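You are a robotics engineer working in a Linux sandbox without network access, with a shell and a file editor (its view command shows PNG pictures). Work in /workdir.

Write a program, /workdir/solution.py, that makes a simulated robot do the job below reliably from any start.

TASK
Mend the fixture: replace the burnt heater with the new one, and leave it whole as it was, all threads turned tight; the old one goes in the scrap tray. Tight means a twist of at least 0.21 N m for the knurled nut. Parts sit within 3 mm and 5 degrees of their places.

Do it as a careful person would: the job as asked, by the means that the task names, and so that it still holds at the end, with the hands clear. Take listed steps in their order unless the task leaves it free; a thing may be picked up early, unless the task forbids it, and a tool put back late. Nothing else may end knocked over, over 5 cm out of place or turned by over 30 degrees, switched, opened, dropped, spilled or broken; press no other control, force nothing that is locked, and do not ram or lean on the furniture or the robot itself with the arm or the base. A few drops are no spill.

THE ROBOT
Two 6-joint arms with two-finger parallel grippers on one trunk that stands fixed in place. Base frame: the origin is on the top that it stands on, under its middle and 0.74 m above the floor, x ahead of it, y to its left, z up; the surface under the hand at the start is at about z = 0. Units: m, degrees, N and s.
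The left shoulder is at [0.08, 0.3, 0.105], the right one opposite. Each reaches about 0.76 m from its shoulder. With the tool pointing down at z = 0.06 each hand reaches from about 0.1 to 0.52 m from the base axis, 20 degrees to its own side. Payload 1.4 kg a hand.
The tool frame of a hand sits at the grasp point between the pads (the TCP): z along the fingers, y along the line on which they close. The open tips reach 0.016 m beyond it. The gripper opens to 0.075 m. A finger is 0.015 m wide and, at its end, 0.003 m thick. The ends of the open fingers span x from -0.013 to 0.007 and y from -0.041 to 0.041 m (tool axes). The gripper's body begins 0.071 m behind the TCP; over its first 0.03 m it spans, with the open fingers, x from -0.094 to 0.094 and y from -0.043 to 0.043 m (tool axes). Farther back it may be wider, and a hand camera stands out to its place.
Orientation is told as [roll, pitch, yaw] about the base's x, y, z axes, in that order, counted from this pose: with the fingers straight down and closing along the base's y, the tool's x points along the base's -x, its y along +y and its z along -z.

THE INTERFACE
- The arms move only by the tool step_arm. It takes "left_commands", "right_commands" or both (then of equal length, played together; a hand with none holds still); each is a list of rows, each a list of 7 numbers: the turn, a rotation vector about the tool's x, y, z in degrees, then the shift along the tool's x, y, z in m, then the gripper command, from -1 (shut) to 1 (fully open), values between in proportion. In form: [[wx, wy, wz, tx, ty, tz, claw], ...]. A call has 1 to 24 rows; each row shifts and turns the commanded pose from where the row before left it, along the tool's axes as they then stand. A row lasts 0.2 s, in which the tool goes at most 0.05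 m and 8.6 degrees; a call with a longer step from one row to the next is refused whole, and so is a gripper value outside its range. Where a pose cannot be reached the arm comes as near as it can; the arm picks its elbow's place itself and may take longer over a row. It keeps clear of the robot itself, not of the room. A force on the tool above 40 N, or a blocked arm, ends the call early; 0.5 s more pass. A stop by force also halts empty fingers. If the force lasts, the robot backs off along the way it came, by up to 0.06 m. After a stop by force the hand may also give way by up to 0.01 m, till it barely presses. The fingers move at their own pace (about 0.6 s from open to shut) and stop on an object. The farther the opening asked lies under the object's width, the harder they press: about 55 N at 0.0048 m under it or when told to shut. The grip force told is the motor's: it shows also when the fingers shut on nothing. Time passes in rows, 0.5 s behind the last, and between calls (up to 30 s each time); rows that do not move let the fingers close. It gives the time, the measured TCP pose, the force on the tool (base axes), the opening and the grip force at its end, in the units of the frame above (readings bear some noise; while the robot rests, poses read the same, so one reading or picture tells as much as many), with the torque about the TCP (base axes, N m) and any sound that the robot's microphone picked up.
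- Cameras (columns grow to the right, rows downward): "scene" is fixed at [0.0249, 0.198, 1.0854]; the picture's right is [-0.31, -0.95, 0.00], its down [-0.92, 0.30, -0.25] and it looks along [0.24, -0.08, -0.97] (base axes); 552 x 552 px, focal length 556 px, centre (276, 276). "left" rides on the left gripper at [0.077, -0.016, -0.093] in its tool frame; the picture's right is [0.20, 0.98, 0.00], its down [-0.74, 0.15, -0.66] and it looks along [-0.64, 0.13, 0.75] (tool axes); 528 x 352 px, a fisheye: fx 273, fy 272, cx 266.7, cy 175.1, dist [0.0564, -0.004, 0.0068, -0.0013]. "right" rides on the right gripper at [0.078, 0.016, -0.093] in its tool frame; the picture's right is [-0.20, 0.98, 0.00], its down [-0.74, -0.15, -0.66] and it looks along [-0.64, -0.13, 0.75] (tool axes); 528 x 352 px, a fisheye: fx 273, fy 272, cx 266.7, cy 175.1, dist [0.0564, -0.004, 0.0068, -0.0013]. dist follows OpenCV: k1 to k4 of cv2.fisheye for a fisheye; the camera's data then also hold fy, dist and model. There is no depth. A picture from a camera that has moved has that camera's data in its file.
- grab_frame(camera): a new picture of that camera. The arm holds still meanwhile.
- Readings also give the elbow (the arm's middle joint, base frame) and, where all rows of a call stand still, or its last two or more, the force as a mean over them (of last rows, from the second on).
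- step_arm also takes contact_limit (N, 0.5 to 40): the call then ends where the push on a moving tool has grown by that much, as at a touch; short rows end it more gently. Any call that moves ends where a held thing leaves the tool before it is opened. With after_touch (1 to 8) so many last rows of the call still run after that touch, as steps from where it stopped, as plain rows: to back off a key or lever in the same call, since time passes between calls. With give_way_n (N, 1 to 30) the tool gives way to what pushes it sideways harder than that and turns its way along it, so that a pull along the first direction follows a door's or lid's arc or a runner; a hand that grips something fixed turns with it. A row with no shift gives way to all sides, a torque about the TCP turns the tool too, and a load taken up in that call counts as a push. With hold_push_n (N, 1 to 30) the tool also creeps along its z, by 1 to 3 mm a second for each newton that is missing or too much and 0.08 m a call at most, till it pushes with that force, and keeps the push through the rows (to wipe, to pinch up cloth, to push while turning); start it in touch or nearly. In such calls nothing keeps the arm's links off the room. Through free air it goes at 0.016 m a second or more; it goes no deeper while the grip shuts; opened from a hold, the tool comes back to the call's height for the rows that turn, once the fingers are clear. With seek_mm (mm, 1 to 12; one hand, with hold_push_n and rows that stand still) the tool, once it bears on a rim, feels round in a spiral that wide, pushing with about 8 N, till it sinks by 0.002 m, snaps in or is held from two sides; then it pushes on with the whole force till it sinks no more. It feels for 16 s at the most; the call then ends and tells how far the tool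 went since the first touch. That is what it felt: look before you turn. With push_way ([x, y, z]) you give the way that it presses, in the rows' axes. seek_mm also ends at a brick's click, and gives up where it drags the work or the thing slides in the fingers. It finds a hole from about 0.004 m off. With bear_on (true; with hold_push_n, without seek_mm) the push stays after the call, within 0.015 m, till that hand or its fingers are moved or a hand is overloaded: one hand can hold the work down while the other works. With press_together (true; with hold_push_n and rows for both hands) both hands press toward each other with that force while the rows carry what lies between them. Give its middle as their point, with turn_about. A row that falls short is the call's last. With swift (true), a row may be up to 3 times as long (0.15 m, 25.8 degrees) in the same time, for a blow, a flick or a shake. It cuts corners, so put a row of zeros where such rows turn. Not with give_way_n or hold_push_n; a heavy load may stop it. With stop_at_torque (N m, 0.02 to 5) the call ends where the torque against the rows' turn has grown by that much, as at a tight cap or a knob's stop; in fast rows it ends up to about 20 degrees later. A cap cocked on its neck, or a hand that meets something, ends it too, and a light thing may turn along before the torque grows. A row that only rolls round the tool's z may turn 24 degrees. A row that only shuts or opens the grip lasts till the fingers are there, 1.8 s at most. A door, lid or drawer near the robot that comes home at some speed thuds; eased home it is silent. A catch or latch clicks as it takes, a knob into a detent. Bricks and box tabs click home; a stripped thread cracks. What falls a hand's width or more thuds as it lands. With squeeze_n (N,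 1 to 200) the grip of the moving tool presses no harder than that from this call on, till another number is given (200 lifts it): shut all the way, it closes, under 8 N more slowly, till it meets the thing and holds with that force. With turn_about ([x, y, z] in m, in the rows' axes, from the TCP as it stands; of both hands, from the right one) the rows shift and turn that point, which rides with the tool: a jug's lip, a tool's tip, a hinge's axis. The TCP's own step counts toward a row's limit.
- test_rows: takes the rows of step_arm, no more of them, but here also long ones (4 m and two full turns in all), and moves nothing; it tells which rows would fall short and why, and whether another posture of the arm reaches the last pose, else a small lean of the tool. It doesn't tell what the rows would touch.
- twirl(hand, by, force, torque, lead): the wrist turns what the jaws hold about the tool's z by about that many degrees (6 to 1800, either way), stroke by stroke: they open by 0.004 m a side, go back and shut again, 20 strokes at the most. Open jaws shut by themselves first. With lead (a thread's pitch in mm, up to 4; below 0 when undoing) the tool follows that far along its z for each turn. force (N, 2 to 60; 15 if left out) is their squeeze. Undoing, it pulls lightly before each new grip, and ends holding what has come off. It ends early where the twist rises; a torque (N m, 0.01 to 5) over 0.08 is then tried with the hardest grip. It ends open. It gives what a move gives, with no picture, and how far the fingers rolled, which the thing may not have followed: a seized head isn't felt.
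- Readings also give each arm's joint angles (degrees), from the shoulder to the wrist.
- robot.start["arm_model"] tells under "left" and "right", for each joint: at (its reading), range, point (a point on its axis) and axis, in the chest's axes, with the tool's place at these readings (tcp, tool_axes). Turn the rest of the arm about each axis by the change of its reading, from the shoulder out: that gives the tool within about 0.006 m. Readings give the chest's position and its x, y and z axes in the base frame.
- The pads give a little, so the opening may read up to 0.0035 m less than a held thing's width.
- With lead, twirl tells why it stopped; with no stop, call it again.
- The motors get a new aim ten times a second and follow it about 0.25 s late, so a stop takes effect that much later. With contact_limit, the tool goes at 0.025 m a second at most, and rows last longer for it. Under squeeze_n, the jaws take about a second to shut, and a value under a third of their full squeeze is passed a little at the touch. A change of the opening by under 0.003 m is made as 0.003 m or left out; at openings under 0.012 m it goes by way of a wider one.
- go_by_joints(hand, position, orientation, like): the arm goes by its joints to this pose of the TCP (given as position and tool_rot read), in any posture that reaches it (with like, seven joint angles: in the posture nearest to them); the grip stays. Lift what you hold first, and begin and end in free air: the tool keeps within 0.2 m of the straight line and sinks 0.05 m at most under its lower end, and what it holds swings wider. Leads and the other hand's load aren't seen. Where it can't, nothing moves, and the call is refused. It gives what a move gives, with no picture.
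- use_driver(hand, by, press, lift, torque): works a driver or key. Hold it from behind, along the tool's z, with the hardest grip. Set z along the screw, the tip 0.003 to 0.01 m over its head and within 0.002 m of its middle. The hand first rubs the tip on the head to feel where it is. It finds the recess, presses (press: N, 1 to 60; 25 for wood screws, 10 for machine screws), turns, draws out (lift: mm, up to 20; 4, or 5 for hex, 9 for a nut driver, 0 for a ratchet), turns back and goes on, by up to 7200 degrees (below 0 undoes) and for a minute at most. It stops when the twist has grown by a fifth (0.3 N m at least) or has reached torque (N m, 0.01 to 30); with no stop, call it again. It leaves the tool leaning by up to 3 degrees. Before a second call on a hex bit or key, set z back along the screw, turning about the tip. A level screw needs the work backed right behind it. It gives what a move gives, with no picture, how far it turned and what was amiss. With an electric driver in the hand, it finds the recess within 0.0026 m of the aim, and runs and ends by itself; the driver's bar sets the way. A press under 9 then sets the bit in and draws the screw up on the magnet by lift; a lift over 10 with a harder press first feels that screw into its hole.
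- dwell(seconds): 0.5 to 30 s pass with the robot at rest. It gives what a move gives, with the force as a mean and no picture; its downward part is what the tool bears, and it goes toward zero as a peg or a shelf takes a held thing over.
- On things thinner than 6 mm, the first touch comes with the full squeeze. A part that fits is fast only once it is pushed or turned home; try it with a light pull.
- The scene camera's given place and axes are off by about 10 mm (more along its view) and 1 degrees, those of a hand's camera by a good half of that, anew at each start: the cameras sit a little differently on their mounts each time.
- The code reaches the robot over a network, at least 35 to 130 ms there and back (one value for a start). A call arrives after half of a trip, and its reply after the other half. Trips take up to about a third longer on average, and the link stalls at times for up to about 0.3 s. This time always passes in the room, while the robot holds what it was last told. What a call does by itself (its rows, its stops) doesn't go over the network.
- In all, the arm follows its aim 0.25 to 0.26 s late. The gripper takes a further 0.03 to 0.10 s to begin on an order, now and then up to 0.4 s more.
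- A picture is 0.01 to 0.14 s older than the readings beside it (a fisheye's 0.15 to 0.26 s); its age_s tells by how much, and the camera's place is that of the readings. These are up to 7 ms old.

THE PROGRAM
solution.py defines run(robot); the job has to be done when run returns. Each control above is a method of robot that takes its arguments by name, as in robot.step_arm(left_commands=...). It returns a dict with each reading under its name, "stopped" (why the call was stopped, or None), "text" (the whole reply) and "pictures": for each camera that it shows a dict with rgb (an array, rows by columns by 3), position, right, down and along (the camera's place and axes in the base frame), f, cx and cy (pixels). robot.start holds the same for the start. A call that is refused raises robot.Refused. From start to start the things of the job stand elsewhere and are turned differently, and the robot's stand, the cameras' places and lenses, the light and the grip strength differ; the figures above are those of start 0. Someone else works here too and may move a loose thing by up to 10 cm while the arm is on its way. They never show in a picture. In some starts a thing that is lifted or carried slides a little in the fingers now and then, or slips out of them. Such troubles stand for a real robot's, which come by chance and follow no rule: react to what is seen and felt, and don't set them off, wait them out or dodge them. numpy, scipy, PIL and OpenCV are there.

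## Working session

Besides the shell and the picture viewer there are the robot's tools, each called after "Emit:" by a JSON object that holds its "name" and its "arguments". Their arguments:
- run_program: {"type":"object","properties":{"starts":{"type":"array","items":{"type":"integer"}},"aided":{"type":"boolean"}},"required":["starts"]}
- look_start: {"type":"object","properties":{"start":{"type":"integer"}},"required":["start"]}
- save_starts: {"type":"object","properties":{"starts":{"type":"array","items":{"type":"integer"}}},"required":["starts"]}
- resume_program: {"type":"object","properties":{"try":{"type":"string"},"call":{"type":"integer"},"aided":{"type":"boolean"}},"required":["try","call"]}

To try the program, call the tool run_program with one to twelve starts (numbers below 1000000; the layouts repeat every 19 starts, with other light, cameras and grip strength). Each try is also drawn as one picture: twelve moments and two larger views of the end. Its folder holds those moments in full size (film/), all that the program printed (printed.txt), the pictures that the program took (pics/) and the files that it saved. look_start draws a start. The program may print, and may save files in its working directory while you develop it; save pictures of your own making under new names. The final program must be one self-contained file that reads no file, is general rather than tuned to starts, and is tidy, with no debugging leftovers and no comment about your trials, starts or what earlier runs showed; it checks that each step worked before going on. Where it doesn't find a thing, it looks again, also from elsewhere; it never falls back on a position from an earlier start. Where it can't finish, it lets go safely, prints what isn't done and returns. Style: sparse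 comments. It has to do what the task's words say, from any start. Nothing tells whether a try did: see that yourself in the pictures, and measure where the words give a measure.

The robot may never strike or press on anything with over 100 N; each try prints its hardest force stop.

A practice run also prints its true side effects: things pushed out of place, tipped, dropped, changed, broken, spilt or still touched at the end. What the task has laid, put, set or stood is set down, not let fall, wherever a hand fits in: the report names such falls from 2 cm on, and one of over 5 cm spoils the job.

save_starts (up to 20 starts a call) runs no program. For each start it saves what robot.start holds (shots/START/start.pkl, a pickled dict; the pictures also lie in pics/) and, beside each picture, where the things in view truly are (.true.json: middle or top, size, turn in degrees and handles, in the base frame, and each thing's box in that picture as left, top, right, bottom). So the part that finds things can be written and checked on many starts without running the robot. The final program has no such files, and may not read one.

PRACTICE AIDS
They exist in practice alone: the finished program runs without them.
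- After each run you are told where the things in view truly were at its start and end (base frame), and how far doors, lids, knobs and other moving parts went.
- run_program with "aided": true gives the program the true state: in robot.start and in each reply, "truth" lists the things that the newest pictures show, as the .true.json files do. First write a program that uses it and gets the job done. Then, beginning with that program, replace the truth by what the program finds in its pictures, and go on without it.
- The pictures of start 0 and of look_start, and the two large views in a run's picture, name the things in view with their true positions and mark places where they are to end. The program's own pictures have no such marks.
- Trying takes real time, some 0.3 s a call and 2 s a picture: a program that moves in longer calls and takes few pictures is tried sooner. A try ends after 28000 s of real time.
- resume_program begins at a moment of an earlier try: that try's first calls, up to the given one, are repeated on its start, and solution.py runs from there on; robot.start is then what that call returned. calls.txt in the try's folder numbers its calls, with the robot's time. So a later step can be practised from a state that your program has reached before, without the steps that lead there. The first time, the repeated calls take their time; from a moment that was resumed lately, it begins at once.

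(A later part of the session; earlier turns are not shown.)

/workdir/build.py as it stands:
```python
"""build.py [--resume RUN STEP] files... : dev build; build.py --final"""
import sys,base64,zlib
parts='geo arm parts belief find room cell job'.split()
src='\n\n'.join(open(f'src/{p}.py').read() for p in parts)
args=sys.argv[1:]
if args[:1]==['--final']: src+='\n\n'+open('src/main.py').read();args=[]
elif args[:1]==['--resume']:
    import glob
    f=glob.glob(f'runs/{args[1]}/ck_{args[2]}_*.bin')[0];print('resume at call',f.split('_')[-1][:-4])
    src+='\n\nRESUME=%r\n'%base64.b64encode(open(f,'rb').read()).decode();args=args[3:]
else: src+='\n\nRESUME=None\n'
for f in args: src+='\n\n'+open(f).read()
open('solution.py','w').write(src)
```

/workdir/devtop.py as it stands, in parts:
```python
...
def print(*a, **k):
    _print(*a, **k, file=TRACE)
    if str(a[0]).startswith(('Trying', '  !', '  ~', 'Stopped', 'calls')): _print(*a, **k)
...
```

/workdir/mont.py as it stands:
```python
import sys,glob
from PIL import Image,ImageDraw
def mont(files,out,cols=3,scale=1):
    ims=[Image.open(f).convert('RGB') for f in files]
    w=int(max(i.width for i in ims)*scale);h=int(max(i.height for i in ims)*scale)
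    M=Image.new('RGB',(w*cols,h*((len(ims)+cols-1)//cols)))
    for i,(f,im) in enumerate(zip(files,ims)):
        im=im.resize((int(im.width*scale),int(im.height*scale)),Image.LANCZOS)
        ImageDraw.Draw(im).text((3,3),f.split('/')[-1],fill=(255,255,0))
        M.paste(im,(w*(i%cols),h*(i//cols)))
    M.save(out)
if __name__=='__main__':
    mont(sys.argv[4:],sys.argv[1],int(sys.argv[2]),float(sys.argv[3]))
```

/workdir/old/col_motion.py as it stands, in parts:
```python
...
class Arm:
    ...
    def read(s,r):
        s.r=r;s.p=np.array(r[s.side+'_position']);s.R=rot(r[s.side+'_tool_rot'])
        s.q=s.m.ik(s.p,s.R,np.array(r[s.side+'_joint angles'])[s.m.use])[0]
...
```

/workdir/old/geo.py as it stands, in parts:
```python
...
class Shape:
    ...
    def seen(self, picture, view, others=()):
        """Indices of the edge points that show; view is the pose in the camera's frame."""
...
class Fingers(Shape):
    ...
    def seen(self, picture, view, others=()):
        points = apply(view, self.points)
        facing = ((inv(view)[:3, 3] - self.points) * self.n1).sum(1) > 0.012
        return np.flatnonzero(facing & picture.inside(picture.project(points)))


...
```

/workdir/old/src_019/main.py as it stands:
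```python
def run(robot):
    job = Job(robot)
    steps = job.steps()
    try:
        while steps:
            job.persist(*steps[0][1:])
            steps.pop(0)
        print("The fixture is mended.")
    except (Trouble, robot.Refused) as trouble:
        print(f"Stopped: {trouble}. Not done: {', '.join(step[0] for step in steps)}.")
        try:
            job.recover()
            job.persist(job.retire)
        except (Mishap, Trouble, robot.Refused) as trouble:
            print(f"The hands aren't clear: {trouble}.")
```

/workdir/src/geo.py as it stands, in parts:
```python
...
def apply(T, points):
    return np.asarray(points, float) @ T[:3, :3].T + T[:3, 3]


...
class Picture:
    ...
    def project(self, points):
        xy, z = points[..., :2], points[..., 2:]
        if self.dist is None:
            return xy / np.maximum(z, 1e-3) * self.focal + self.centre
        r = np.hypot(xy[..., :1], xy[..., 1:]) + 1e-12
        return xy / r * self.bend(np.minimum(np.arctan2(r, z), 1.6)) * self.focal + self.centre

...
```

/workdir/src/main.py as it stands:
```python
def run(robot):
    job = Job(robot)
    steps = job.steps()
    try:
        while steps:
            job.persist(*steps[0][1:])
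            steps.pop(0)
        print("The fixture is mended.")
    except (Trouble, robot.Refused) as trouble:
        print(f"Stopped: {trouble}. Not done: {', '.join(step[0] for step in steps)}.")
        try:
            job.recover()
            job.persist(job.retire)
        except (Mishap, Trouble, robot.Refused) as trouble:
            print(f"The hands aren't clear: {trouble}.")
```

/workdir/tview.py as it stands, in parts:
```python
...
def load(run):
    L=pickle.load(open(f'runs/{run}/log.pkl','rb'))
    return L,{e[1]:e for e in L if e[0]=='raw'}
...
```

```bash
cd /workdir && cat src/geo.py
```

```text
import itertools
from collections import namedtuple

import cv2
import numpy as np
from scipy.spatial import ConvexHull
from scipy.spatial.transform import Rotation

MM = 0.001
DEG = np.pi / 180
UP = np.array([0.0, 0.0, 1.0])
FLIP = np.diag([-1.0, 1.0, -1.0, 1.0])
norm = np.linalg.norm


class Mishap(Exception):
    """A step went wrong and may be tried again."""


class Trouble(Exception):
    """The job can't go on."""


# Geometry


def turn(vector):
    return cv2.Rodrigues(np.asarray(vector, float))[0]


def turn_of(matrix):
    return Rotation.from_matrix(matrix[:3, :3]).as_rotvec()


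def pose(place=(0, 0, 0), axes=None, yaw=0.0):
    T = np.eye(4)
    T[:3, :3] = turn(UP * yaw) if axes is None else Rotation.from_matrix(axes).as_matrix()
    T[:3, 3] = place
    return T


def inv(T):
    back = np.eye(4)
    back[:3, :3] = T[:3, :3].T
    back[:3, 3] = -T[:3, :3].T @ T[:3, 3]
    return back


def apply(T, points):
    return np.asarray(points, float) @ T[:3, :3].T + T[:3, 3]


def nudge(change):
    T = np.eye(4)
    T[:3, :3] = turn(change[3:])
    T[:3, 3] = change[:3]
    return T


def nudge_of(T):
    return np.r_[T[:3, 3], turn_of(T)]


def rigid_sway(lever):
    """How a point moves with a nudge about an origin that lies lever away."""
    return np.block([[np.eye(3), np.cross(np.eye(3), lever).T], [np.zeros((3, 3)), np.eye(3)]])


def raised(T, height):
    return pose(UP * height) @ T


def at_height(T, z):
    return raised(T, z - T[2, 3])


def yaw_of(T):
    return np.arctan2(-T[0, 1], T[1, 1])


def wrap(angle, period=2 * np.pi):
    return (angle + period / 2) % period - period / 2


def spread(shift, tilt):
    """A nudge's covariance from mm and degrees."""
    return np.diag(np.r_[np.ones(3) * shift * MM, np.ones(3) * tilt * DEG] ** 2)


def lattice(*axes):
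    return np.stack(np.meshgrid(*axes, indexing="ij"), -1).reshape(-1, len(axes))


class Shape:
    """Edge points, with the faces that meet there, and the convex solids that can hide them."""

    def __init__(self, edges=(), solids=()):
        self.edges = np.array(edges, float).reshape(-1, 13)
        self.points, self.steps, self.face_a, self.face_b = np.split(self.edges[:, :12], 4, 1)
        self.rounded = self.edges[:, 12] > 0
        self.solids = list(solids)

    def __add__(self, other):
        return Shape(np.r_[self.edges, other.edges], self.solids + other.solids)

    def moved(self, T):
        R = T[:3, :3].T
        edges = np.c_[apply(T, self.points), self.steps @ R, self.face_a @ R, self.face_b @ R, self.rounded]
        return Shape(edges, [(normals @ R, offsets + normals @ R @ T[:3, 3]) for normals, offsets in self.solids])

    def bulk(self, grow=0.0):
        return Shape([], [(normals, offsets + grow) for normals, offsets in self.solids])

    def depth(self, view, rays):
        """How far along each ray from the camera the shape begins; view is its pose in the camera's frame."""
        origin, local = inv(view)[:3, 3], rays @ view[:3, :3]
        nearest = np.full(len(rays), np.inf)
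        for normals, offsets in self.solids:
            along = normals @ local.T
            t = (offsets - 0.2 * MM - normals @ origin)[:, None] / np.where(np.abs(along) < 1e-12, 1e-12, along)
            enter = np.where(along < 0, t, 0).max(0)
            leave = np.where(along >= 0, t, np.inf).min(0)
            nearest = np.minimum(nearest, np.where(enter < leave, enter, np.inf))
        return nearest

    def showing(self, picture, view, screen):
        """Indices of the edge points that show; screen holds what else may hide them, in the camera's frame."""
        sight = inv(view)[:3, 3] - self.points
        a, b = (sight * self.face_a).sum(1) > 0, (sight * self.face_b).sum(1) > 0
        points = apply(view, self.points)
        index = np.flatnonzero(np.where(self.rounded, a != b, a | b) & (points[:, 2] > 0.01) & picture.inside(picture.project(points)))
        index = index[self.depth(view, points[index]) > 1]
        return index[screen.depth(np.eye(4), points[index]) > 1]


def line(a, b, face_a, face_b, rounded=False):
    a, b = np.array(a) * MM, np.array(b) * MM
    n = max(1, round(norm(b - a) / (1.5 * MM)))
    return [np.r_[a + (b - a) * (i + 0.5) / n, (b - a) / n, face_a, face_b, rounded] for i in range(n)]


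def prism(corners, low, high, edges="tbs"):
    """An upright prism in mm; edges names those to look for: top, bottom, sides."""
    corners = np.asarray(corners, float)
    sides = np.roll(corners, -1, 0) - corners
    out = np.c_[sides[:, 1], -sides[:, 0], np.zeros(len(sides))] / norm(sides, axis=1)[:, None]
    rows = []
    for i, (a, b) in enumerate(zip(corners, corners + sides)):
        if "t" in edges:
            rows += line([*a, high], [*b, high], UP, out[i])
        if "b" in edges:
            rows += line([*a, low], [*b, low], -UP, out[i])
        if "s" in edges:
            rows += line([*a, low], [*a, high], out[i - 1], out[i], len(corners) > 4)
    return Shape(rows, [(np.r_[out, [UP, -UP]], np.r_[(out[:, :2] * corners).sum(1), high, -low] * MM)])


def oblong(length, width, x=0, y=0):
    return np.array([[-1, -1], [1, -1], [1, 1], [-1, 1]]) * [length / 2, width / 2] + [x, y]


def circle(diameter, x=0):
    sides = 24 if diameter > 15 else 12
    angles = np.arange(sides) * 2 * np.pi / sides
    return np.c_[np.cos(angles), np.sin(angles)] * diameter / (1 + np.cos(np.pi / sides)) + [x, 0]


def mark(corners, z):
    """An outline on a top face."""
    return Shape([row for a, b in zip(corners, np.roll(corners, -1, 0)) for row in line([*a, z], [*b, z], UP, UP)])


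def hull(corners):
    planes = np.unique(ConvexHull(np.array(corners) * MM).equations.round(7), axis=0)
    return Shape([], [(planes[:, :3], -planes[:, 3])])


# Pictures


def colours(rgb, close):
    """Masks of the colours that matter, judged against the green of the table; from afar, copper may glare."""
    light = np.log(cv2.GaussianBlur(rgb, (0, 0), 0.6) + 8)
    red, blue, level = light[..., 0] - light[..., 1], light[..., 2] - light[..., 1], light.mean(2)
    green = (red < -0.1) & (blue < -0.03) & (level > 3.2)
    r, b, usual = (np.median(x[green]) if green.mean() > 0.02 else other for x, other in ((red, -0.28), (blue, -0.24), (level, 4.5)))
    table = (red < 0.4 * r) & (blue < 0.3 * b) & (level > usual - 1.1)
    return {
        "table": table,
        "bare": cv2.erode(cv2.medianBlur(table.astype(np.uint8), 5), np.ones((3, 3), np.uint8)) > 0,
        "blue": (blue > b + 0.35) & (red < -0.15),
        "red": red > 0.55,
        "copper": (red < 0.9) & (red > r + 0.47 if close else (red > 0.04) & (level > usual - 1)),
        "dark": ~table & (level < usual - 0.15),
        "grey": ~table & (red < 0.4) & (blue < 0.25),
    }


class Picture:
    def __init__(self, data):
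        self.rgb = data["rgb"]
        self.pose = pose(data["position"], np.c_[data["right"], data["down"], data["along"]])
        self.focal = np.array([data["f"], data.get("fy", data["f"])])
        self.centre = np.array([data["cx"], data["cy"]]) - 0.5
        self.dist = data["dist"] if data.get("model") == "fisheye" else None
        self.size = np.array(self.rgb.shape[1::-1])
        self.soft = cv2.GaussianBlur(self.rgb.astype(np.float32), (0, 0), 0.5)
        self.slope = [cv2.Scharr(self.soft, -1, *d) / 32 for d in ((1, 0), (0, 1))]
        self.level = cv2.GaussianBlur(self.soft.mean(2), (0, 0), 2) + 30
        self.fields, self.colours = {}, colours(self.soft, self.dist is not None)

    def bend(self, angle):
        a, k = angle * angle, self.dist
        return angle * (1 + a * (k[0] + a * (k[1] + a * (k[2] + a * k[3]))))

    def project(self, points):
        xy, z = points[..., :2], points[..., 2:]
        if self.dist is None:
            return xy / np.maximum(z, 1e-3) * self.focal + self.centre
        r = np.hypot(xy[..., :1], xy[..., 1:]) + 1e-12
        return xy / r * self.bend(np.minimum(np.arctan2(r, z), 1.6)) * self.focal + self.centre

    def inside(self, pixels, margin=3):
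        return ((pixels > margin) & (pixels < self.size - 1 - margin)).all(-1)

    def nearest(self, pixels):
        at = np.clip(np.rint(pixels), 0, self.size - 1).astype(int)
        return at[..., 1], at[..., 0]

    def shows(self, colour, points):
        pixels = self.project(points)
        return self.colours[colour][self.nearest(pixels)] & self.inside(pixels, 0)

    def sample(self, image, pixels):
        p = pixels.astype(np.float32)
        return cv2.remap(image, p[..., 0], p[..., 1], cv2.INTER_LINEAR, borderMode=cv2.BORDER_REPLICATE)

    def outline(self, points, steps):
        """Pixels, normals and weights of edge points given in the camera's frame."""
        pixels = self.project(points)
        way = self.project(points + steps) - pixels
        length = np.hypot(way[..., 0], way[..., 1]) + 1e-9
        return pixels, way[..., ::-1] * [1, -1] / length[..., None], np.minimum(length, 4) / 4

    def field(self, reach):
        """Edge strength for eight directions, smeared over some pixels."""
        if reach not in self.fields:
            gx, gy = self.slope
            xx, xy, yy = (cv2.GaussianBlur((a * b).sum(2), (0, 0), 0.8) for a, b in ((gx, gx), (gx, gy), (gy, gy)))
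            angle = 0.5 * np.arctan2(2 * xy, xx - yy)
            contrast = np.maximum(np.hypot(xx - yy, 2 * xy) ** 0.5 - 1.5, 0) / self.level
            strength = contrast**2 / (contrast**2 + 0.08**2)
            disc = cv2.getStructuringElement(cv2.MORPH_ELLIPSE, (reach // 2 * 2 + 1,) * 2)
            layers = [cv2.dilate(strength * np.cos(angle - k * np.pi / 8) ** 16, disc) for k in range(8)]
            layers = np.array([cv2.GaussianBlur(layer, (0, 0), reach / 2.5) for layer in layers])
            self.fields[reach] = layers - 0.6 * layers.mean(0)
        return self.fields[reach]

    def support(self, points, steps, reach):
        """How well each of many sets of edge points lies on edges."""
        pixels, normals, _ = self.outline(points, steps)
        way = np.rint(np.arctan2(normals[..., 1], normals[..., 0]) * 8 / np.pi).astype(int) % 8
        return np.where(self.inside(pixels), self.field(reach)[(way, *self.nearest(pixels))], 0.1).mean(-1)

    def edges_near(self, pixels, normals, reach):
        """Offsets and strengths (0 to 1) of the best few edges across each point."""
        spots = pixels[:, None] + np.arange(-reach - 1, reach + 2)[:, None] * normals[:, None]
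        gx, gy = (self.sample(g, spots) for g in self.slope)
        nx, ny = normals[:, 0, None, None], normals[:, 1, None, None]
        across = norm(gx * nx + gy * ny, axis=2)
        along = norm(gx * ny - gy * nx, axis=2)
        a, b, c = across[:, :-2], across[:, 1:-1], across[:, 2:]
        contrast = (np.maximum(across - 1.5 * along - 1, 0) / self.sample(self.level, spots))[:, 1:-1]
        strength = np.where((b >= a) & (b > c) & self.inside(spots[:, 1:-1], 1), contrast**2 / (contrast**2 + 0.07**2), 0)
        offsets = np.arange(-reach, reach + 1) + np.clip((a - c) / np.minimum(2 * (a + c - 2 * b), -1e-6), -0.5, 0.5)
        best = np.argsort(-strength, 1)[:, :5]
        return np.take_along_axis(offsets, best, 1), np.take_along_axis(strength, best, 1)


# A shape in a picture; screen is what may hide it, frame what its pose is told in, both in the camera's frame
Sight = namedtuple("Sight", "picture shape screen frame", defaults=(Shape(), np.eye(4)))


class Fit:
    """A shape's edges fitted to one or more sights.

    guess is the expected pose, slack its covariance as a nudge;
    found is the share that shows of the edges which fix the shape along its x, or along its y if that is less.
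    """

    def __init__(self, sights, guess, slack, view, reaches):
        self.view, self.found, self.length, self.info = view, 0.0, 0.0, np.zeros((6, 6))
        prior = np.linalg.inv(slack)
        for reach in reaches:
            parts = [part for part in (self.measure(*sight, reach) for sight in sights) if part]
            if not parts:
                return
            J, offsets, strength, weight = map(np.concatenate, zip(*parts))
            off = nudge_of(inv(guess) @ self.view)
            change = np.zeros(6)
            for width in np.geomspace(reach / 2, max(0.6, reach / 6), 6):
                match = strength * np.exp(-0.5 * ((offsets - (J @ change)[:, None]) / width) ** 2)
                share = match / (match.sum(1, keepdims=True) + 0.15) * weight[:, None] / (3 * width**2)
                info = J.T @ (J * share.sum(1)[:, None])
                change = np.linalg.solve(info + prior, J.T @ (share * offsets).sum(1) - prior @ off)
            self.view = self.view @ nudge(change)
        found = (strength * np.exp(-0.5 * (offsets - (J @ change)[:, None]) ** 2)).max(1)
        bearing = weight[:, None] * (J[:, :2] ** 2 / (J[:, :3] ** 2).sum(1, keepdims=True) + 0.02)
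        self.length, self.found, self.info = weight.sum(), min(found @ bearing / bearing.sum(0)), info

    def measure(self, picture, shape, screen, frame, reach):
        view = frame @ self.view
        index = shape.showing(picture, view, screen)
        if len(index) < 8:
            return None
        axes, local = view[:3, :3].T, shape.points[index]
        points = apply(view, local)
        pixels, normals, weight = picture.outline(points, shape.steps[index] @ axes)
        pull = np.stack([((picture.project(points + 1e-5 * axis) - pixels) * normals).sum(1) for axis in axes], 1) / 1e-5
        return np.c_[pull, np.cross(local, pull)], *picture.edges_near(pixels, normals, reach), weight


def scatter(view, changes, points, steps):
    """Points and their steps for many nudges of a pose."""
    axes = (view[:3, :3] @ Rotation.from_rotvec(changes[:, 3:]).as_matrix()).transpose(0, 2, 1)
    return points @ axes + apply(view, changes[:, None, :3]), steps @ axes


def match(sights, guess, slack):
    """The best fit among poses drawn from the slack, narrowing down in rounds."""
    random = np.random.default_rng(0)
    sets = []
    for picture, shape, screen, frame in sights:
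        index = shape.showing(picture, frame @ guess, screen)
        if len(index) >= 8:
            index = random.permutation(index)[: 160 // len(sights)]
            sets.append((picture, frame @ guess, shape.points[index], shape.steps[index]))
    fits = [Fit(sights, guess, slack, guess, (4, 3, 2))]
    if not sets:
        return fits[0]
    root = np.linalg.cholesky(slack)
    picture, view, points, steps = sets[0]
    moved = picture.project(scatter(view, root.T, points, steps)[0]) - picture.project(apply(view, points))
    stray = np.sqrt(np.square(moved).sum(0).mean())
    draws = random.normal(size=(int(np.clip(6 * stray**2, 200, 4000)), 6)) * 1.2
    for reach in (r for r in (9, 5, 3) if r < 2 * stray):
        score = np.mean([picture.support(*scatter(view, draws @ root.T, *edges), reach) for picture, view, *edges in sets], 0)
        best = draws[np.argsort(0.002 * (draws**2).sum(1) - score)[:12]]
        fits.append(Fit(sights, guess, slack, guess @ nudge(root @ best[0]), (reach, 3, 2)))
        draws = np.r_[best, np.repeat(best, 50, 0) + random.normal(size=(600, 6)) * min(0.6, 0.6 * reach / stray)]
    return max(fits, key=lambda fit: fit.found * fit.length**0.5)


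def likeliest(sights, options, margin):
    """The best match for any (guess, slack); a later one has to be better by the margin."""
    fits = [match(sights, *option) for option in options]
    return fits[np.argmax([fit.found - margin * i for i, fit in enumerate(fits)])]
```

```bash
cd /workdir && python3 build.py --final && cp solution.py old/final036.py && python3 -m py_compile solution.py && grep -n "open(\|truth\|pickle\|print(" solution.py; wc solution.py
```

```text
1551:                print("Trying again:", mishap)
1562:        print("The fixture is mended.")
1564:        print(f"Stopped: {trouble}. Not done: {', '.join(step[0] for step in steps)}.")
1569:            print(f"The hands aren't clear: {trouble}.")
 1569  8723 72620 solution.py
```

Emit:
{"name": "run_program", "arguments": {"starts": [3000,3001,3002,3003,3004,3005,3006,3007,3008,3009,3010,3011]}}

```text
start 3000: the program ran to its end; ended at 1163 s after 625 calls; force stops 0; side effects: none; picture: runs/036_start3000/film.png
truly, at the start (base frame, m): new heater middle [0.162, -0.497, 0.014], turned -44.0 degrees; sample heat sink middle [0.35, -0.2, 0.059], turned -90.0 degrees; load bar middle [0.35, -0.2, 0.079], turned -90.0 degrees; knurled nut middle [0.35, -0.12, 0.097], turned -90.0 degrees; knurled nut middle [0.35, -0.28, 0.097], turned -90.0 degrees; mend scrap top [0.325, -0.473, 0.004], turned 91.0 degrees; scrap tray middle [0.325, -0.473, 0.014], turned 91.0 degrees; fixture leaflet middle [0.571, -0.14, 0.133], turned -79.0 degrees; solder spool middle [0.64, 0.29, 0.02], turned -70.0 degrees; wipe carton middle [0.615, -0.64, 0.055], turned -94.0 degrees
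truly, at the end (base frame, m): sample heat sink middle [0.349, -0.2, 0.06], turned -90.0 degrees; load bar middle [0.35, -0.2, 0.079], turned -90.0 degrees; knurled nut middle [0.35, -0.12, 0.097], turned -21.0 degrees; knurled nut middle [0.35, -0.28, 0.097], turned 30.0 degrees; burnt heater middle [0.325, -0.471, 0.018], turned -88.0 degrees; mend scrap top [0.325, -0.473, 0.004], turned 91.0 degrees; scrap tray middle [0.325, -0.473, 0.014], turned 91.0 degrees; solder spool middle [0.64, 0.29, 0.02], turned -70.0 degrees; fixture leaflet middle [0.571, -0.14, 0.133], turned -79.0 degrees
The fixture is mended.

start 3001: the program ran to its end; ended at 1180 s after 669 calls; force stops 0; side effects: none; picture: runs/036_start3001/film.png
truly, at the start (base frame, m): new heater middle [0.402, -0.381, 0.014], turned -102.0 degrees; sample heat sink middle [0.318, -0.035, 0.059], turned -45.0 degrees; load bar middle [0.318, -0.035, 0.079], turned -45.0 degrees; knurled nut middle [0.262, 0.021, 0.097], turned -45.0 degrees; knurled nut middle [0.375, -0.092, 0.097], turned -45.0 degrees; burnt heater middle [0.318, -0.035, 0.032], turned -45.0 degrees; mend scrap top [0.406, -0.211, 0.004], turned 90.0 degrees; scrap tray middle [0.406, -0.211, 0.014], turned 90.0 degrees; fixture leaflet middle [0.479, 0.142, 0.133], turned -43.0 degrees; solder spool middle [0.177, 0.516, 0.02], turned -25.0 degrees; wipe carton middle [0.817, -0.159, 0.055], turned -49.0 degrees
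truly, at the end (base frame, m): new heater middle [0.318, -0.036, 0.032], turned -45.0 degrees; sample heat sink middle [0.318, -0.036, 0.06], turned -45.0 degrees; load bar middle [0.318, -0.036, 0.079], turned -45.0 degrees; knurled nut middle [0.262, 0.021, 0.097], turned 30.0 degrees; knurled nut middle [0.375, -0.092, 0.097], turned 30.0 degrees; burnt heater middle [0.408, -0.213, 0.018], turned -91.0 degrees; mend scrap top [0.406, -0.211, 0.004], turned 90.0 degrees; scrap tray middle [0.406, -0.211, 0.014], turned 90.0 degrees; fixture leaflet middle [0.479, 0.142, 0.133], turned -43.0 degrees; solder spool middle [0.177, 0.516, 0.02], turned -25.0 degrees
Trying again: the tray wasn't where expected
Trying again: the nut wasn't where expected
The fixture is mended.

start 3002: the program ran to its end; ended at 1182 s after 674 calls; force stops 0; side effects: none; picture: runs/036_start3002/film.png
truly, at the start (base frame, m): new heater middle [0.244, -0.161, 0.014], turned -27.0 degrees; sample heat sink middle [0.35, 0.15, 0.059], turned -90.0 degrees; load bar middle [0.35, 0.15, 0.079], turned -90.0 degrees; knurled nut middle [0.35, 0.23, 0.097], turned -90.0 degrees; knurled nut middle [0.35, 0.07, 0.097], turned -90.0 degrees; mend scrap top [0.214, -0.025, 0.004], turned 80.0 degrees; fixture leaflet middle [0.57, 0.286, 0.133], turned -94.0 degrees; wipe carton middle [0.615, -0.29, 0.055], turned -94.0 degrees; scrap tray middle [0.214, -0.025, 0.014], turned 80.0 degrees; solder spool middle [0.64, 0.64, 0.02], turned -70.0 degrees
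truly, at the end (base frame, m): new heater middle [0.322, -0.162, 0.016], turned -140.0 degrees; sample heat sink middle [0.35, 0.15, 0.06], turned -90.0 degrees; load bar middle [0.35, 0.15, 0.079], turned -89.0 degrees; knurled nut middle [0.35, 0.23, 0.097], turned 15.0 degrees; knurled nut middle [0.35, 0.07, 0.097], turned 10.0 degrees; mend scrap top [0.214, -0.025, 0.004], turned 80.0 degrees; fixture leaflet middle [0.57, 0.286, 0.133], turned -94.0 degrees; wipe carton middle [0.615, -0.29, 0.055], turned -94.0 degrees; scrap tray middle [0.214, -0.025, 0.014], turned 80.0 degrees
Trying again: stopped in row 6 (right hand): the held thing left the tool; the commanded pose is now the measured one
The fixture is mended.

start 3003: the program ran to its end; ended at 1243 s after 671 calls; force stops 0; side effects: none; picture: runs/036_start3003/film.png
truly, at the start (base frame, m): new heater middle [0.2, 0.065, 0.014], turned -98.0 degrees; sample heat sink middle [0.35, 0.15, 0.059], turned -90.0 degrees; load bar middle [0.35, 0.15, 0.079], turned -90.0 degrees; knurled nut middle [0.35, 0.23, 0.097], turned -90.0 degrees; knurled nut middle [0.35, 0.07, 0.097], turned -90.0 degrees; mend scrap top [0.222, -0.133, 0.004], turned -82.0 degrees; fixture leaflet middle [0.595, 0.189, 0.133], turned -88.0 degrees; wipe carton middle [0.615, -0.29, 0.055], turned -94.0 degrees; scrap tray middle [0.222, -0.133, 0.014], turned -82.0 degrees; solder spool middle [0.64, 0.64, 0.02], turned -70.0 degrees
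truly, at the end (base frame, m): sample heat sink middle [0.35, 0.151, 0.06], turned -90.0 degrees; load bar middle [0.35, 0.151, 0.079], turned -90.0 degrees; knurled nut middle [0.35, 0.23, 0.097], turned -36.0 degrees; knurled nut middle [0.35, 0.07, 0.097], turned 31.0 degrees; burnt heater middle [0.219, -0.134, 0.018], turned 97.0 degrees; mend scrap top [0.222, -0.133, 0.004], turned -82.0 degrees; scrap tray middle [0.222, -0.133, 0.014], turned -82.0 degrees; fixture leaflet middle [0.595, 0.189, 0.133], turned -88.0 degrees; wipe carton middle [0.615, -0.29, 0.055], turned -94.0 degrees
The fixture is mended.

start 3004: the program ran to its end; ended at 1271 s after 695 calls; force stops 0; side effects: none; picture: runs/036_start3004/film.png
truly, at the start (base frame, m): new heater middle [0.132, -0.037, 0.014], turned 103.0 degrees; sample heat sink middle [0.3, 0.1, 0.059], turned -90.0 degrees; load bar middle [0.3, 0.1, 0.079], turned -90.0 degrees; knurled nut middle [0.3, 0.18, 0.097], turned -90.0 degrees; knurled nut middle [0.3, 0.02, 0.097], turned -90.0 degrees; mend scrap top [0.35, -0.155, 0.004], turned -90.0 degrees; fixture leaflet middle [0.511, 0.162, 0.133], turned -84.0 degrees; wipe carton middle [0.565, -0.34, 0.055], turned -94.0 degrees; scrap tray middle [0.35, -0.155, 0.014], turned -90.0 degrees; solder spool middle [0.59, 0.59, 0.02], turned -70.0 degrees
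truly, at the end (base frame, m): sample heat sink middle [0.3, 0.1, 0.06], turned -90.0 degrees; load bar middle [0.299, 0.1, 0.079], turned -90.0 degrees; knurled nut middle [0.3, 0.18, 0.097], turned -18.0 degrees; knurled nut middle [0.3, 0.02, 0.097], turned 16.0 degrees; burnt heater middle [0.35, -0.155, 0.018], turned 90.0 degrees; mend scrap top [0.35, -0.155, 0.004], turned -90.0 degrees; scrap tray middle [0.35, -0.155, 0.014], turned -90.0 degrees; fixture leaflet middle [0.511, 0.162, 0.133], turned -84.0 degrees; wipe carton middle [0.565, -0.34, 0.055], turned -94.0 degrees
The fixture is mended.

start 3005: the program ran to its end; ended at 1106 s after 626 calls; force stops 0; side effects: none; picture: runs/036_start3005/film.png
truly, at the start (base frame, m): new heater middle [0.344, -0.393, 0.014], turned 176.0 degrees; sample heat sink middle [0.35, -0.25, 0.059], turned -90.0 degrees; load bar middle [0.35, -0.25, 0.079], turned -90.0 degrees; knurled nut middle [0.35, -0.17, 0.097], turned -90.0 degrees; knurled nut middle [0.35, -0.33, 0.097], turned -90.0 degrees; mend scrap top [0.318, -0.509, 0.004], turned 89.0 degrees; fixture leaflet middle [0.581, -0.164, 0.133], turned -85.0 degrees; scrap tray middle [0.318, -0.509, 0.014], turned 89.0 degrees; solder spool middle [0.64, 0.24, 0.02], turned -70.0 degrees
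truly, at the end (base frame, m): sample heat sink middle [0.349, -0.25, 0.06], turned -90.0 degrees; load bar middle [0.35, -0.251, 0.079], turned -90.0 degrees; knurled nut middle [0.35, -0.17, 0.097], turned -7.0 degrees; knurled nut middle [0.35, -0.33, 0.097], turned 10.0 degrees; burnt heater middle [0.319, -0.508, 0.018], turned -91.0 degrees; mend scrap top [0.318, -0.509, 0.004], turned 89.0 degrees; scrap tray middle [0.318, -0.509, 0.014], turned 89.0 degrees; solder spool middle [0.64, 0.24, 0.02], turned -70.0 degrees; fixture leaflet middle [0.581, -0.164, 0.133], turned -85.0 degrees
The fixture is mended.

start 3006: the program ran to its end; ended at 1218 s after 687 calls; force stops 0; side effects: none; picture: runs/036_start3006/film.png
truly, at the start (base frame, m): new heater middle [0.248, 0.11, 0.014], turned -93.0 degrees; sample heat sink middle [0.35, 0.15, 0.059], turned -90.0 degrees; load bar middle [0.35, 0.15, 0.079], turned -90.0 degrees; knurled nut middle [0.35, 0.23, 0.097], turned -90.0 degrees; knurled nut middle [0.35, 0.07, 0.097], turned -90.0 degrees; mend scrap top [0.239, -0.141, 0.004], turned -168.0 degrees; fixture leaflet middle [0.576, 0.247, 0.133], turned -88.0 degrees; wipe carton middle [0.615, -0.29, 0.055], turned -94.0 degrees; scrap tray middle [0.239, -0.141, 0.014], turned -168.0 degrees; solder spool middle [0.64, 0.64, 0.02], turned -70.0 degrees
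truly, at the end (base frame, m): sample heat sink middle [0.35, 0.15, 0.06], turned -90.0 degrees; load bar middle [0.35, 0.15, 0.079], turned -90.0 degrees; knurled nut middle [0.35, 0.23, 0.097], turned -16.0 degrees; knurled nut middle [0.35, 0.07, 0.097], turned 9.0 degrees; burnt heater middle [0.236, -0.142, 0.018], turned -168.0 degrees; mend scrap top [0.239, -0.141, 0.004], turned -168.0 degrees; scrap tray middle [0.239, -0.141, 0.014], turned -168.0 degrees; fixture leaflet middle [0.576, 0.247, 0.133], turned -88.0 degrees; wipe carton middle [0.615, -0.29, 0.055], turned -94.0 degrees
Trying again: stopped in row 7 (left hand): the held thing left the tool; the commanded pose is now the measured one
The fixture is mended.

start 3007: the program ran to its end; ended at 1372 s after 770 calls; force stops 0; side effects: none; picture: runs/036_start3007/film.png
truly, at the start (base frame, m): new heater middle [0.167, 0.074, 0.014], turned -157.0 degrees; sample heat sink middle [0.35, 0.05, 0.059], turned -90.0 degrees; load bar middle [0.35, 0.05, 0.079], turned -90.0 degrees; knurled nut middle [0.35, 0.13, 0.097], turned -90.0 degrees; knurled nut middle [0.35, -0.03, 0.097], turned -90.0 degrees; mend scrap top [0.375, -0.143, 0.004], turned 33.0 degrees; fixture leaflet middle [0.553, 0.211, 0.133], turned -85.0 degrees; scrap tray middle [0.375, -0.143, 0.014], turned 33.0 degrees; wipe carton middle [0.615, -0.39, 0.055], turned -94.0 degrees
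truly, at the end (base frame, m): sample heat sink middle [0.35, 0.05, 0.06], turned -90.0 degrees; load bar middle [0.35, 0.051, 0.079], turned -90.0 degrees; knurled nut middle [0.35, 0.13, 0.097], turned -29.0 degrees; knurled nut middle [0.35, -0.03, 0.097], turned 29.0 degrees; burnt heater middle [0.373, -0.144, 0.018], turned 123.0 degrees; mend scrap top [0.375, -0.143, 0.004], turned 33.0 degrees; scrap tray middle [0.375, -0.143, 0.014], turned 33.0 degrees; fixture leaflet middle [0.553, 0.211, 0.133], turned -85.0 degrees; wipe carton middle [0.615, -0.39, 0.055], turned -94.0 degrees; solder spool middle [0.64, 0.54, 0.02], turned -70.0 degrees
Trying again: the burnt heater wasn't where expected
The fixture is mended.

start 3008: the program ran to its end; ended at 1375 s after 749 calls; force stops 0; side effects: none; picture: runs/036_start3008/film.png
truly, at the start (base frame, m): new heater middle [0.227, 0.04, 0.014], turned -41.0 degrees; sample heat sink middle [0.35, 0.05, 0.059], turned -90.0 degrees; load bar middle [0.35, 0.05, 0.079], turned -90.0 degrees; knurled nut middle [0.35, 0.13, 0.097], turned -90.0 degrees; knurled nut middle [0.35, -0.03, 0.097], turned -90.0 degrees; mend scrap top [0.385, -0.144, 0.004], turned 38.0 degrees; scrap tray middle [0.385, -0.144, 0.014], turned 38.0 degrees; fixture leaflet middle [0.564, 0.176, 0.133], turned -81.0 degrees; wipe carton middle [0.615, -0.39, 0.055], turned -94.0 degrees
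truly, at the end (base frame, m): sample heat sink middle [0.35, 0.049, 0.06], turned -90.0 degrees; load bar middle [0.35, 0.05, 0.079], turned -90.0 degrees; knurled nut middle [0.35, 0.13, 0.097], turned -18.0 degrees; knurled nut middle [0.35, -0.03, 0.097], turned 22.0 degrees; burnt heater middle [0.382, -0.145, 0.018], turned -142.0 degrees; mend scrap top [0.385, -0.144, 0.004], turned 38.0 degrees; scrap tray middle [0.385, -0.144, 0.014], turned 38.0 degrees; fixture leaflet middle [0.564, 0.176, 0.133], turned -81.0 degrees; wipe carton middle [0.615, -0.39, 0.055], turned -94.0 degrees
Trying again: the nut's thread hasn't caught
The fixture is mended.

start 3009: the program ran to its end; ended at 1457 s after 817 calls; force stops 0; side effects: none; picture: runs/036_start3009/film.png
truly, at the start (base frame, m): new heater middle [0.189, 0.075, 0.014], turned -61.0 degrees; sample heat sink middle [0.3, 0.1, 0.059], turned -90.0 degrees; load bar middle [0.3, 0.1, 0.079], turned -90.0 degrees; knurled nut middle [0.3, 0.18, 0.097], turned -90.0 degrees; knurled nut middle [0.3, 0.02, 0.097], turned -90.0 degrees; mend scrap top [0.35, -0.155, 0.004], turned -90.0 degrees; wipe carton middle [0.565, -0.34, 0.055], turned -94.0 degrees; scrap tray middle [0.35, -0.155, 0.014], turned -90.0 degrees; fixture leaflet middle [0.514, 0.194, 0.133], turned -79.0 degrees; solder spool middle [0.59, 0.59, 0.02], turned -70.0 degrees
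truly, at the end (base frame, m): sample heat sink middle [0.3, 0.1, 0.06], turned -90.0 degrees; load bar middle [0.3, 0.1, 0.079], turned -90.0 degrees; knurled nut middle [0.3, 0.18, 0.097], turned -1.0 degrees; knurled nut middle [0.3, 0.02, 0.097], turned 22.0 degrees; burnt heater middle [0.349, -0.153, 0.018], turned 89.0 degrees; mend scrap top [0.35, -0.155, 0.004], turned -90.0 degrees; scrap tray middle [0.35, -0.155, 0.014], turned -90.0 degrees; wipe carton middle [0.565, -0.34, 0.055], turned -94.0 degrees; fixture leaflet middle [0.514, 0.194, 0.133], turned -79.0 degrees
The fixture is mended.

start 3010: the program ran to its end; ended at 1412 s after 794 calls; force stops 0; side effects: none; picture: runs/036_start3010/film.png
truly, at the start (base frame, m): new heater middle [0.363, -0.48, 0.014], turned 65.0 degrees; sample heat sink middle [0.35, -0.2, 0.059], turned -90.0 degrees; load bar middle [0.35, -0.2, 0.079], turned -90.0 degrees; knurled nut middle [0.35, -0.12, 0.097], turned -90.0 degrees; knurled nut middle [0.35, -0.28, 0.097], turned -90.0 degrees; mend scrap top [0.228, -0.352, 0.004], turned -172.0 degrees; scrap tray middle [0.228, -0.352, 0.014], turned -172.0 degrees; solder spool middle [0.64, 0.29, 0.02], turned -70.0 degrees; fixture leaflet middle [0.54, -0.052, 0.133], turned -78.0 degrees; wipe carton middle [0.615, -0.64, 0.055], turned -94.0 degrees
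truly, at the end (base frame, m): sample heat sink middle [0.35, -0.2, 0.06], turned -90.0 degrees; load bar middle [0.35, -0.2, 0.079], turned -90.0 degrees; knurled nut middle [0.35, -0.12, 0.097], turned 7.0 degrees; knurled nut middle [0.35, -0.28, 0.097], turned 27.0 degrees; burnt heater middle [0.227, -0.352, 0.018], turned -82.0 degrees; mend scrap top [0.228, -0.352, 0.004], turned -172.0 degrees; scrap tray middle [0.228, -0.352, 0.014], turned -172.0 degrees; solder spool middle [0.64, 0.29, 0.02], turned -70.0 degrees; fixture leaflet middle [0.54, -0.052, 0.133], turned -78.0 degrees
Trying again: the new heater wasn't where expected
Trying again: the load bar doesn't go in
The fixture is mended.

start 3011: the program ran to its end; ended at 1202 s after 668 calls; force stops 0; side effects: none; picture: runs/036_start3011/film.png
truly, at the start (base frame, m): new heater middle [0.194, 0.105, 0.014], turned -88.0 degrees; sample heat sink middle [0.3, 0.1, 0.059], turned -90.0 degrees; load bar middle [0.3, 0.1, 0.079], turned -90.0 degrees; knurled nut middle [0.3, 0.18, 0.097], turned -90.0 degrees; knurled nut middle [0.3, 0.02, 0.097], turned -90.0 degrees; mend scrap top [0.35, -0.155, 0.004], turned -90.0 degrees; fixture leaflet middle [0.532, 0.245, 0.133], turned -89.0 degrees; wipe carton middle [0.565, -0.34, 0.055], turned -94.0 degrees; scrap tray middle [0.35, -0.155, 0.014], turned -90.0 degrees; solder spool middle [0.59, 0.59, 0.02], turned -70.0 degrees
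truly, at the end (base frame, m): sample heat sink middle [0.3, 0.1, 0.06], turned -90.0 degrees; load bar middle [0.3, 0.1, 0.079], turned -90.0 degrees; knurled nut middle [0.3, 0.18, 0.097], turned 4.0 degrees; knurled nut middle [0.3, 0.02, 0.097], turned 14.0 degrees; burnt heater middle [0.348, -0.155, 0.018], turned 90.0 degrees; mend scrap top [0.35, -0.155, 0.004], turned -90.0 degrees; scrap tray middle [0.35, -0.155, 0.014], turned -90.0 degrees; fixture leaflet middle [0.532, 0.245, 0.133], turned -89.0 degrees; wipe carton middle [0.565, -0.34, 0.055], turned -94.0 degrees
The fixture is mended.
```

View /workdir/runs/036_start3002/film.png

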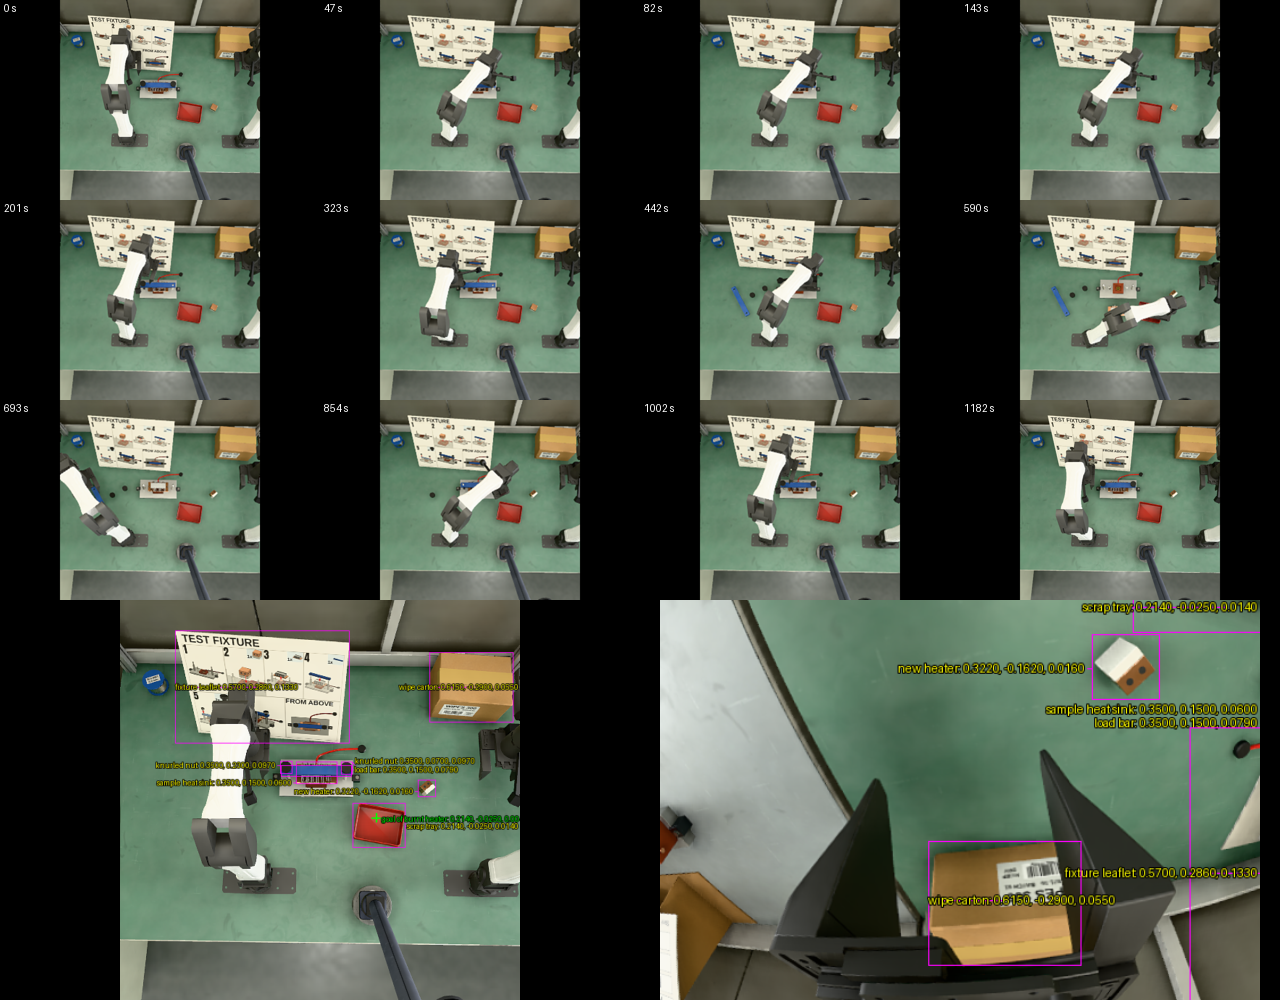

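```bash
cd /workdir && grep -n "left the tool" runs/036_start3002/calls.txt | cut -c1-200; head -3 runs/036_start3002/calls.txt | cut -c1-250; grep -n "grab_frame" runs/036_start3002/calls.txt | cut -c1-60 | sed -n 75,125p | tr '\n' ';'; ls runs/036_start3002/pics/*.png | xargs -n1 basename | tr '\n' ' '
```

```text
1 0.2 s grab_frame
2 3.0 s step_arm
3 5.8 s step_arm
362:362 638.8 s grab_frame;364:364 641.4 s grab_frame;369:369 648.1 s grab_frame;375:375 656.7 s grab_frame;378:378 661.6 s grab_frame;381:381 666.1 s grab_frame;384:384 669.9 s grab_frame;395:395 685.7 s grab_frame;398:398 693.2 s grab_frame;400:400 695.8 s grab_frame;404:404 700.8 s grab_frame;413:413 712.9 s grab_frame;416:416 720.9 s grab_frame;419:419 724.8 s grab_frame;425:425 732.9 s grab_frame;434:434 746.7 s grab_frame;437:437 753.4 s grab_frame;439:439 755.9 s grab_frame;443:443 760.8 s grab_frame;452:452 772.8 s grab_frame;455:455 779.4 s grab_frame;459:459 784.7 s grab_frame;465:465 792.7 s grab_frame;480:480 818.5 s grab_frame;482:482 820.1 s grab_frame;485:485 823.3 s grab_frame;492:492 834.0 s grab_frame;508:508 871.8 s grab_frame;523:523 908.5 s grab_frame;538:538 940.8 s grab_frame;541:541 946.5 s grab_frame;543:543 949.2 s grab_frame;547:547 954.1 s grab_frame;552:552 960.9 s grab_frame;555:555 966.8 s grab_frame;558:558 970.8 s grab_frame;561:561 974.7 s grab_frame;576:576 1001.6 s grab_frame;578:578 1003.2 s grab_frame;583:583 1009.3 s grab_frame;587:587 1015.2 s grab_frame;602:602 1051.6 s grab_frame;618:618 1089.2 s grab_frame;647:647 1143.8 s grab_frame;650:650 1148.5 s grab_frame;652:652 1150.2 s grab_frame;659:659 1159.2 s grab_frame;664:664 1166.3 s grab_frame;672:672 1177.1 s grab_frame;000_left.png 000_right.png 000_scene.png 001_scene.png 006_left.png 008_left.png 010_left.png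 012_left.png 015_left.png 017_left.png 020_left.png 022_left.png 024_left.png 029_left.png 034_left.png 056_left.png 079_left.png 106_left.png 114_left.png 115_scene.png 118_left.png 126_left.png 130_left.png 132_left.png 137_left.png 145_left.png 163_left.png 182_left.png 206_left.png 212_left.png 213_scene.png 216_left.png 223_left.png 227_left.png 229_left.png 233_left.png 240_left.png 241_scene.png 245_left.png 252_left.png 256_left.png 258_left.png 262_left.png 272_left.png 273_scene.png 277_left.png 284_left.png 288_left.png 290_left.png 294_left.png 303_left.png 307_left.png 310_left.png 317_left.png 320_left.png 321_left.png 327_right.png 329_right.png 331_right.png 333_right.png 335_right.png 337_right.png 339_right.png 341_right.png 343_right.png 348_right.png 354_right.png 355_scene.png 360_right.png 363_left.png 365_left.png 370_left.png 379_left.png 382_left.png 386_left.png 392_left.png 403_left.png 406_left.png 408_left.png 413_left.png 420_left.png 423_left.png 426_left.png 429_left.png 440_left.png 444_left.png 446_left.png 450_left.png 459_left.png 462_left.png 465_left.png 472_left.png 481_left.png 484_left.png 486_left.png 490_left.png 500_left.png 503_left.png 507_left.png 513_left.png 529_left.png 531_left.png 534_left.png 541_left.png 558_left.png 574_left.png 589_left.png 592_left.png 594_left.png 599_left.png 604_left.png 607_left.png 610_left.png 613_left.png 629_left.png 631_left.png 636_left.png 640_left.png 655_left.png 672_left.png 702_left.png 705_left.png 707_left.png 714_left.png 719_left.png 728_left.png 
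```

```bash
cd /workdir && P=runs/036_start3002/pics; python3 mont.py v/a.png 3 1 $P/343_right.png $P/354_right.png $P/360_right.png $P/363_left.png $P/365_left.png $P/370_left.png
```

```text
(no output)
```

View /workdir/v/a.png

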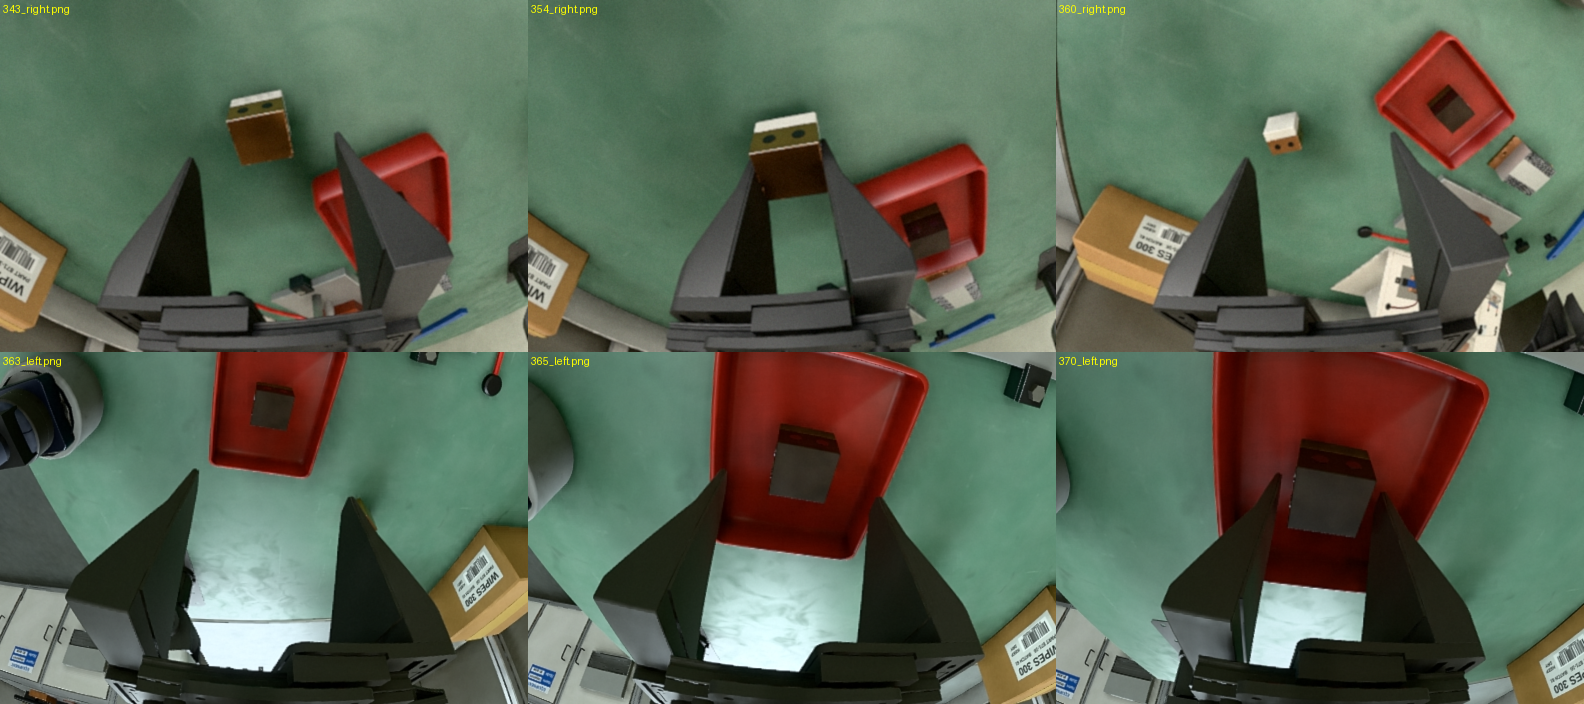

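```bash
cd /workdir && cat dev.py; cat > theat.py <<'E'
exec(open('tview.py').read().split("if __name__")[0])
import glob
out=[]
for f in sorted(glob.glob('runs/02[168]_*/log.pkl')+glob.glob('runs/034_*/log.pkl')):
    run=f.split('/')[1];L,raw=load(run)
    for e in L:
        if e[0] in('hold','fit') and 'heater' in e[2] and e[1] in raw and e[3]['found']>0.25 and e[3].get('mount') is not None:
            out.append((run,e[0],e[1],e[2],{k:e[3][k] for k in('view','gap','mount','found')},raw[e[1]][3]))
pickle.dump(out,open('heaters.pkl','wb'));print(len(out))
E
python3 theat.py; cat > theat2.py <<'E'
exec(open('tview.py').read().split("if __name__")[0])
D=pickle.load(open('heaters.pkl','rb'));ims=[];seen=set()
for run,kind,call,name,d,data in D:
    if kind!='hold' or (run,name) in seen: continue
    seen.add((run,name));pic=Picture(data)
    c=pic.project(apply(d['view'],[[0,0,0.014]]))[0].astype(int)
    ims.append((name,cv2.getRectSubPix(pic.rgb,(110,110),(float(c[0]),float(c[1])))))
rows=[]
for nm,n in (('new heater',42),('burnt heater',28)):
    a=[i for k,i in ims if k==nm][:n];a+= [a[0]*0]*(n-len(a))
    rows+=[np.hstack(a[i:i+14]) for i in range(0,n,14)]
cv2.imwrite('v/a.png',np.vstack(rows)[...,::-1])
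E
python3 theat2.py
```

```text
import pickle,sys,os,glob,time
exec('\n\n'.join(open(f'src/{p}.py').read() for p in os.environ.get('PARTS','geo arm parts belief find room').split()))
from PIL import Image
np.set_printoptions(linewidth=200,suppress=True,precision=3)
def draw(pic,items,scale=3,crop=None):
    im=cv2.resize(pic.rgb,None,fx=scale,fy=scale,interpolation=cv2.INTER_CUBIC)
    for px,col in items:
        for u,v in (px+.5)*scale-.5:
            cv2.circle(im,(int(round(u*4)),int(round(v*4))),3,col,-1,shift=2)
    if crop: im=im[int(crop[1]*scale):int(crop[3]*scale),int(crop[0]*scale):int(crop[2]*scale)]
    return im
def sheet(ims,out='v/a.png',cols=3):
    h=max(i.shape[0] for i in ims);w=max(i.shape[1] for i in ims)
    M=np.zeros((h*((len(ims)+cols-1)//cols),w*cols,3),np.uint8)
    for k,i in enumerate(ims): M[h*(k//cols):h*(k//cols)+i.shape[0],w*(k%cols):w*(k%cols)+i.shape[1]]=i
    Image.fromarray(M).save(out)
def pics(run):
    return {l[1]:dict(l[3],tag=l[2],pic=Picture(l[3]['pic'])) for l in pickle.load(open(f'runs/{run}/log.pkl','rb')) if l[0]=='pic'}
858
```

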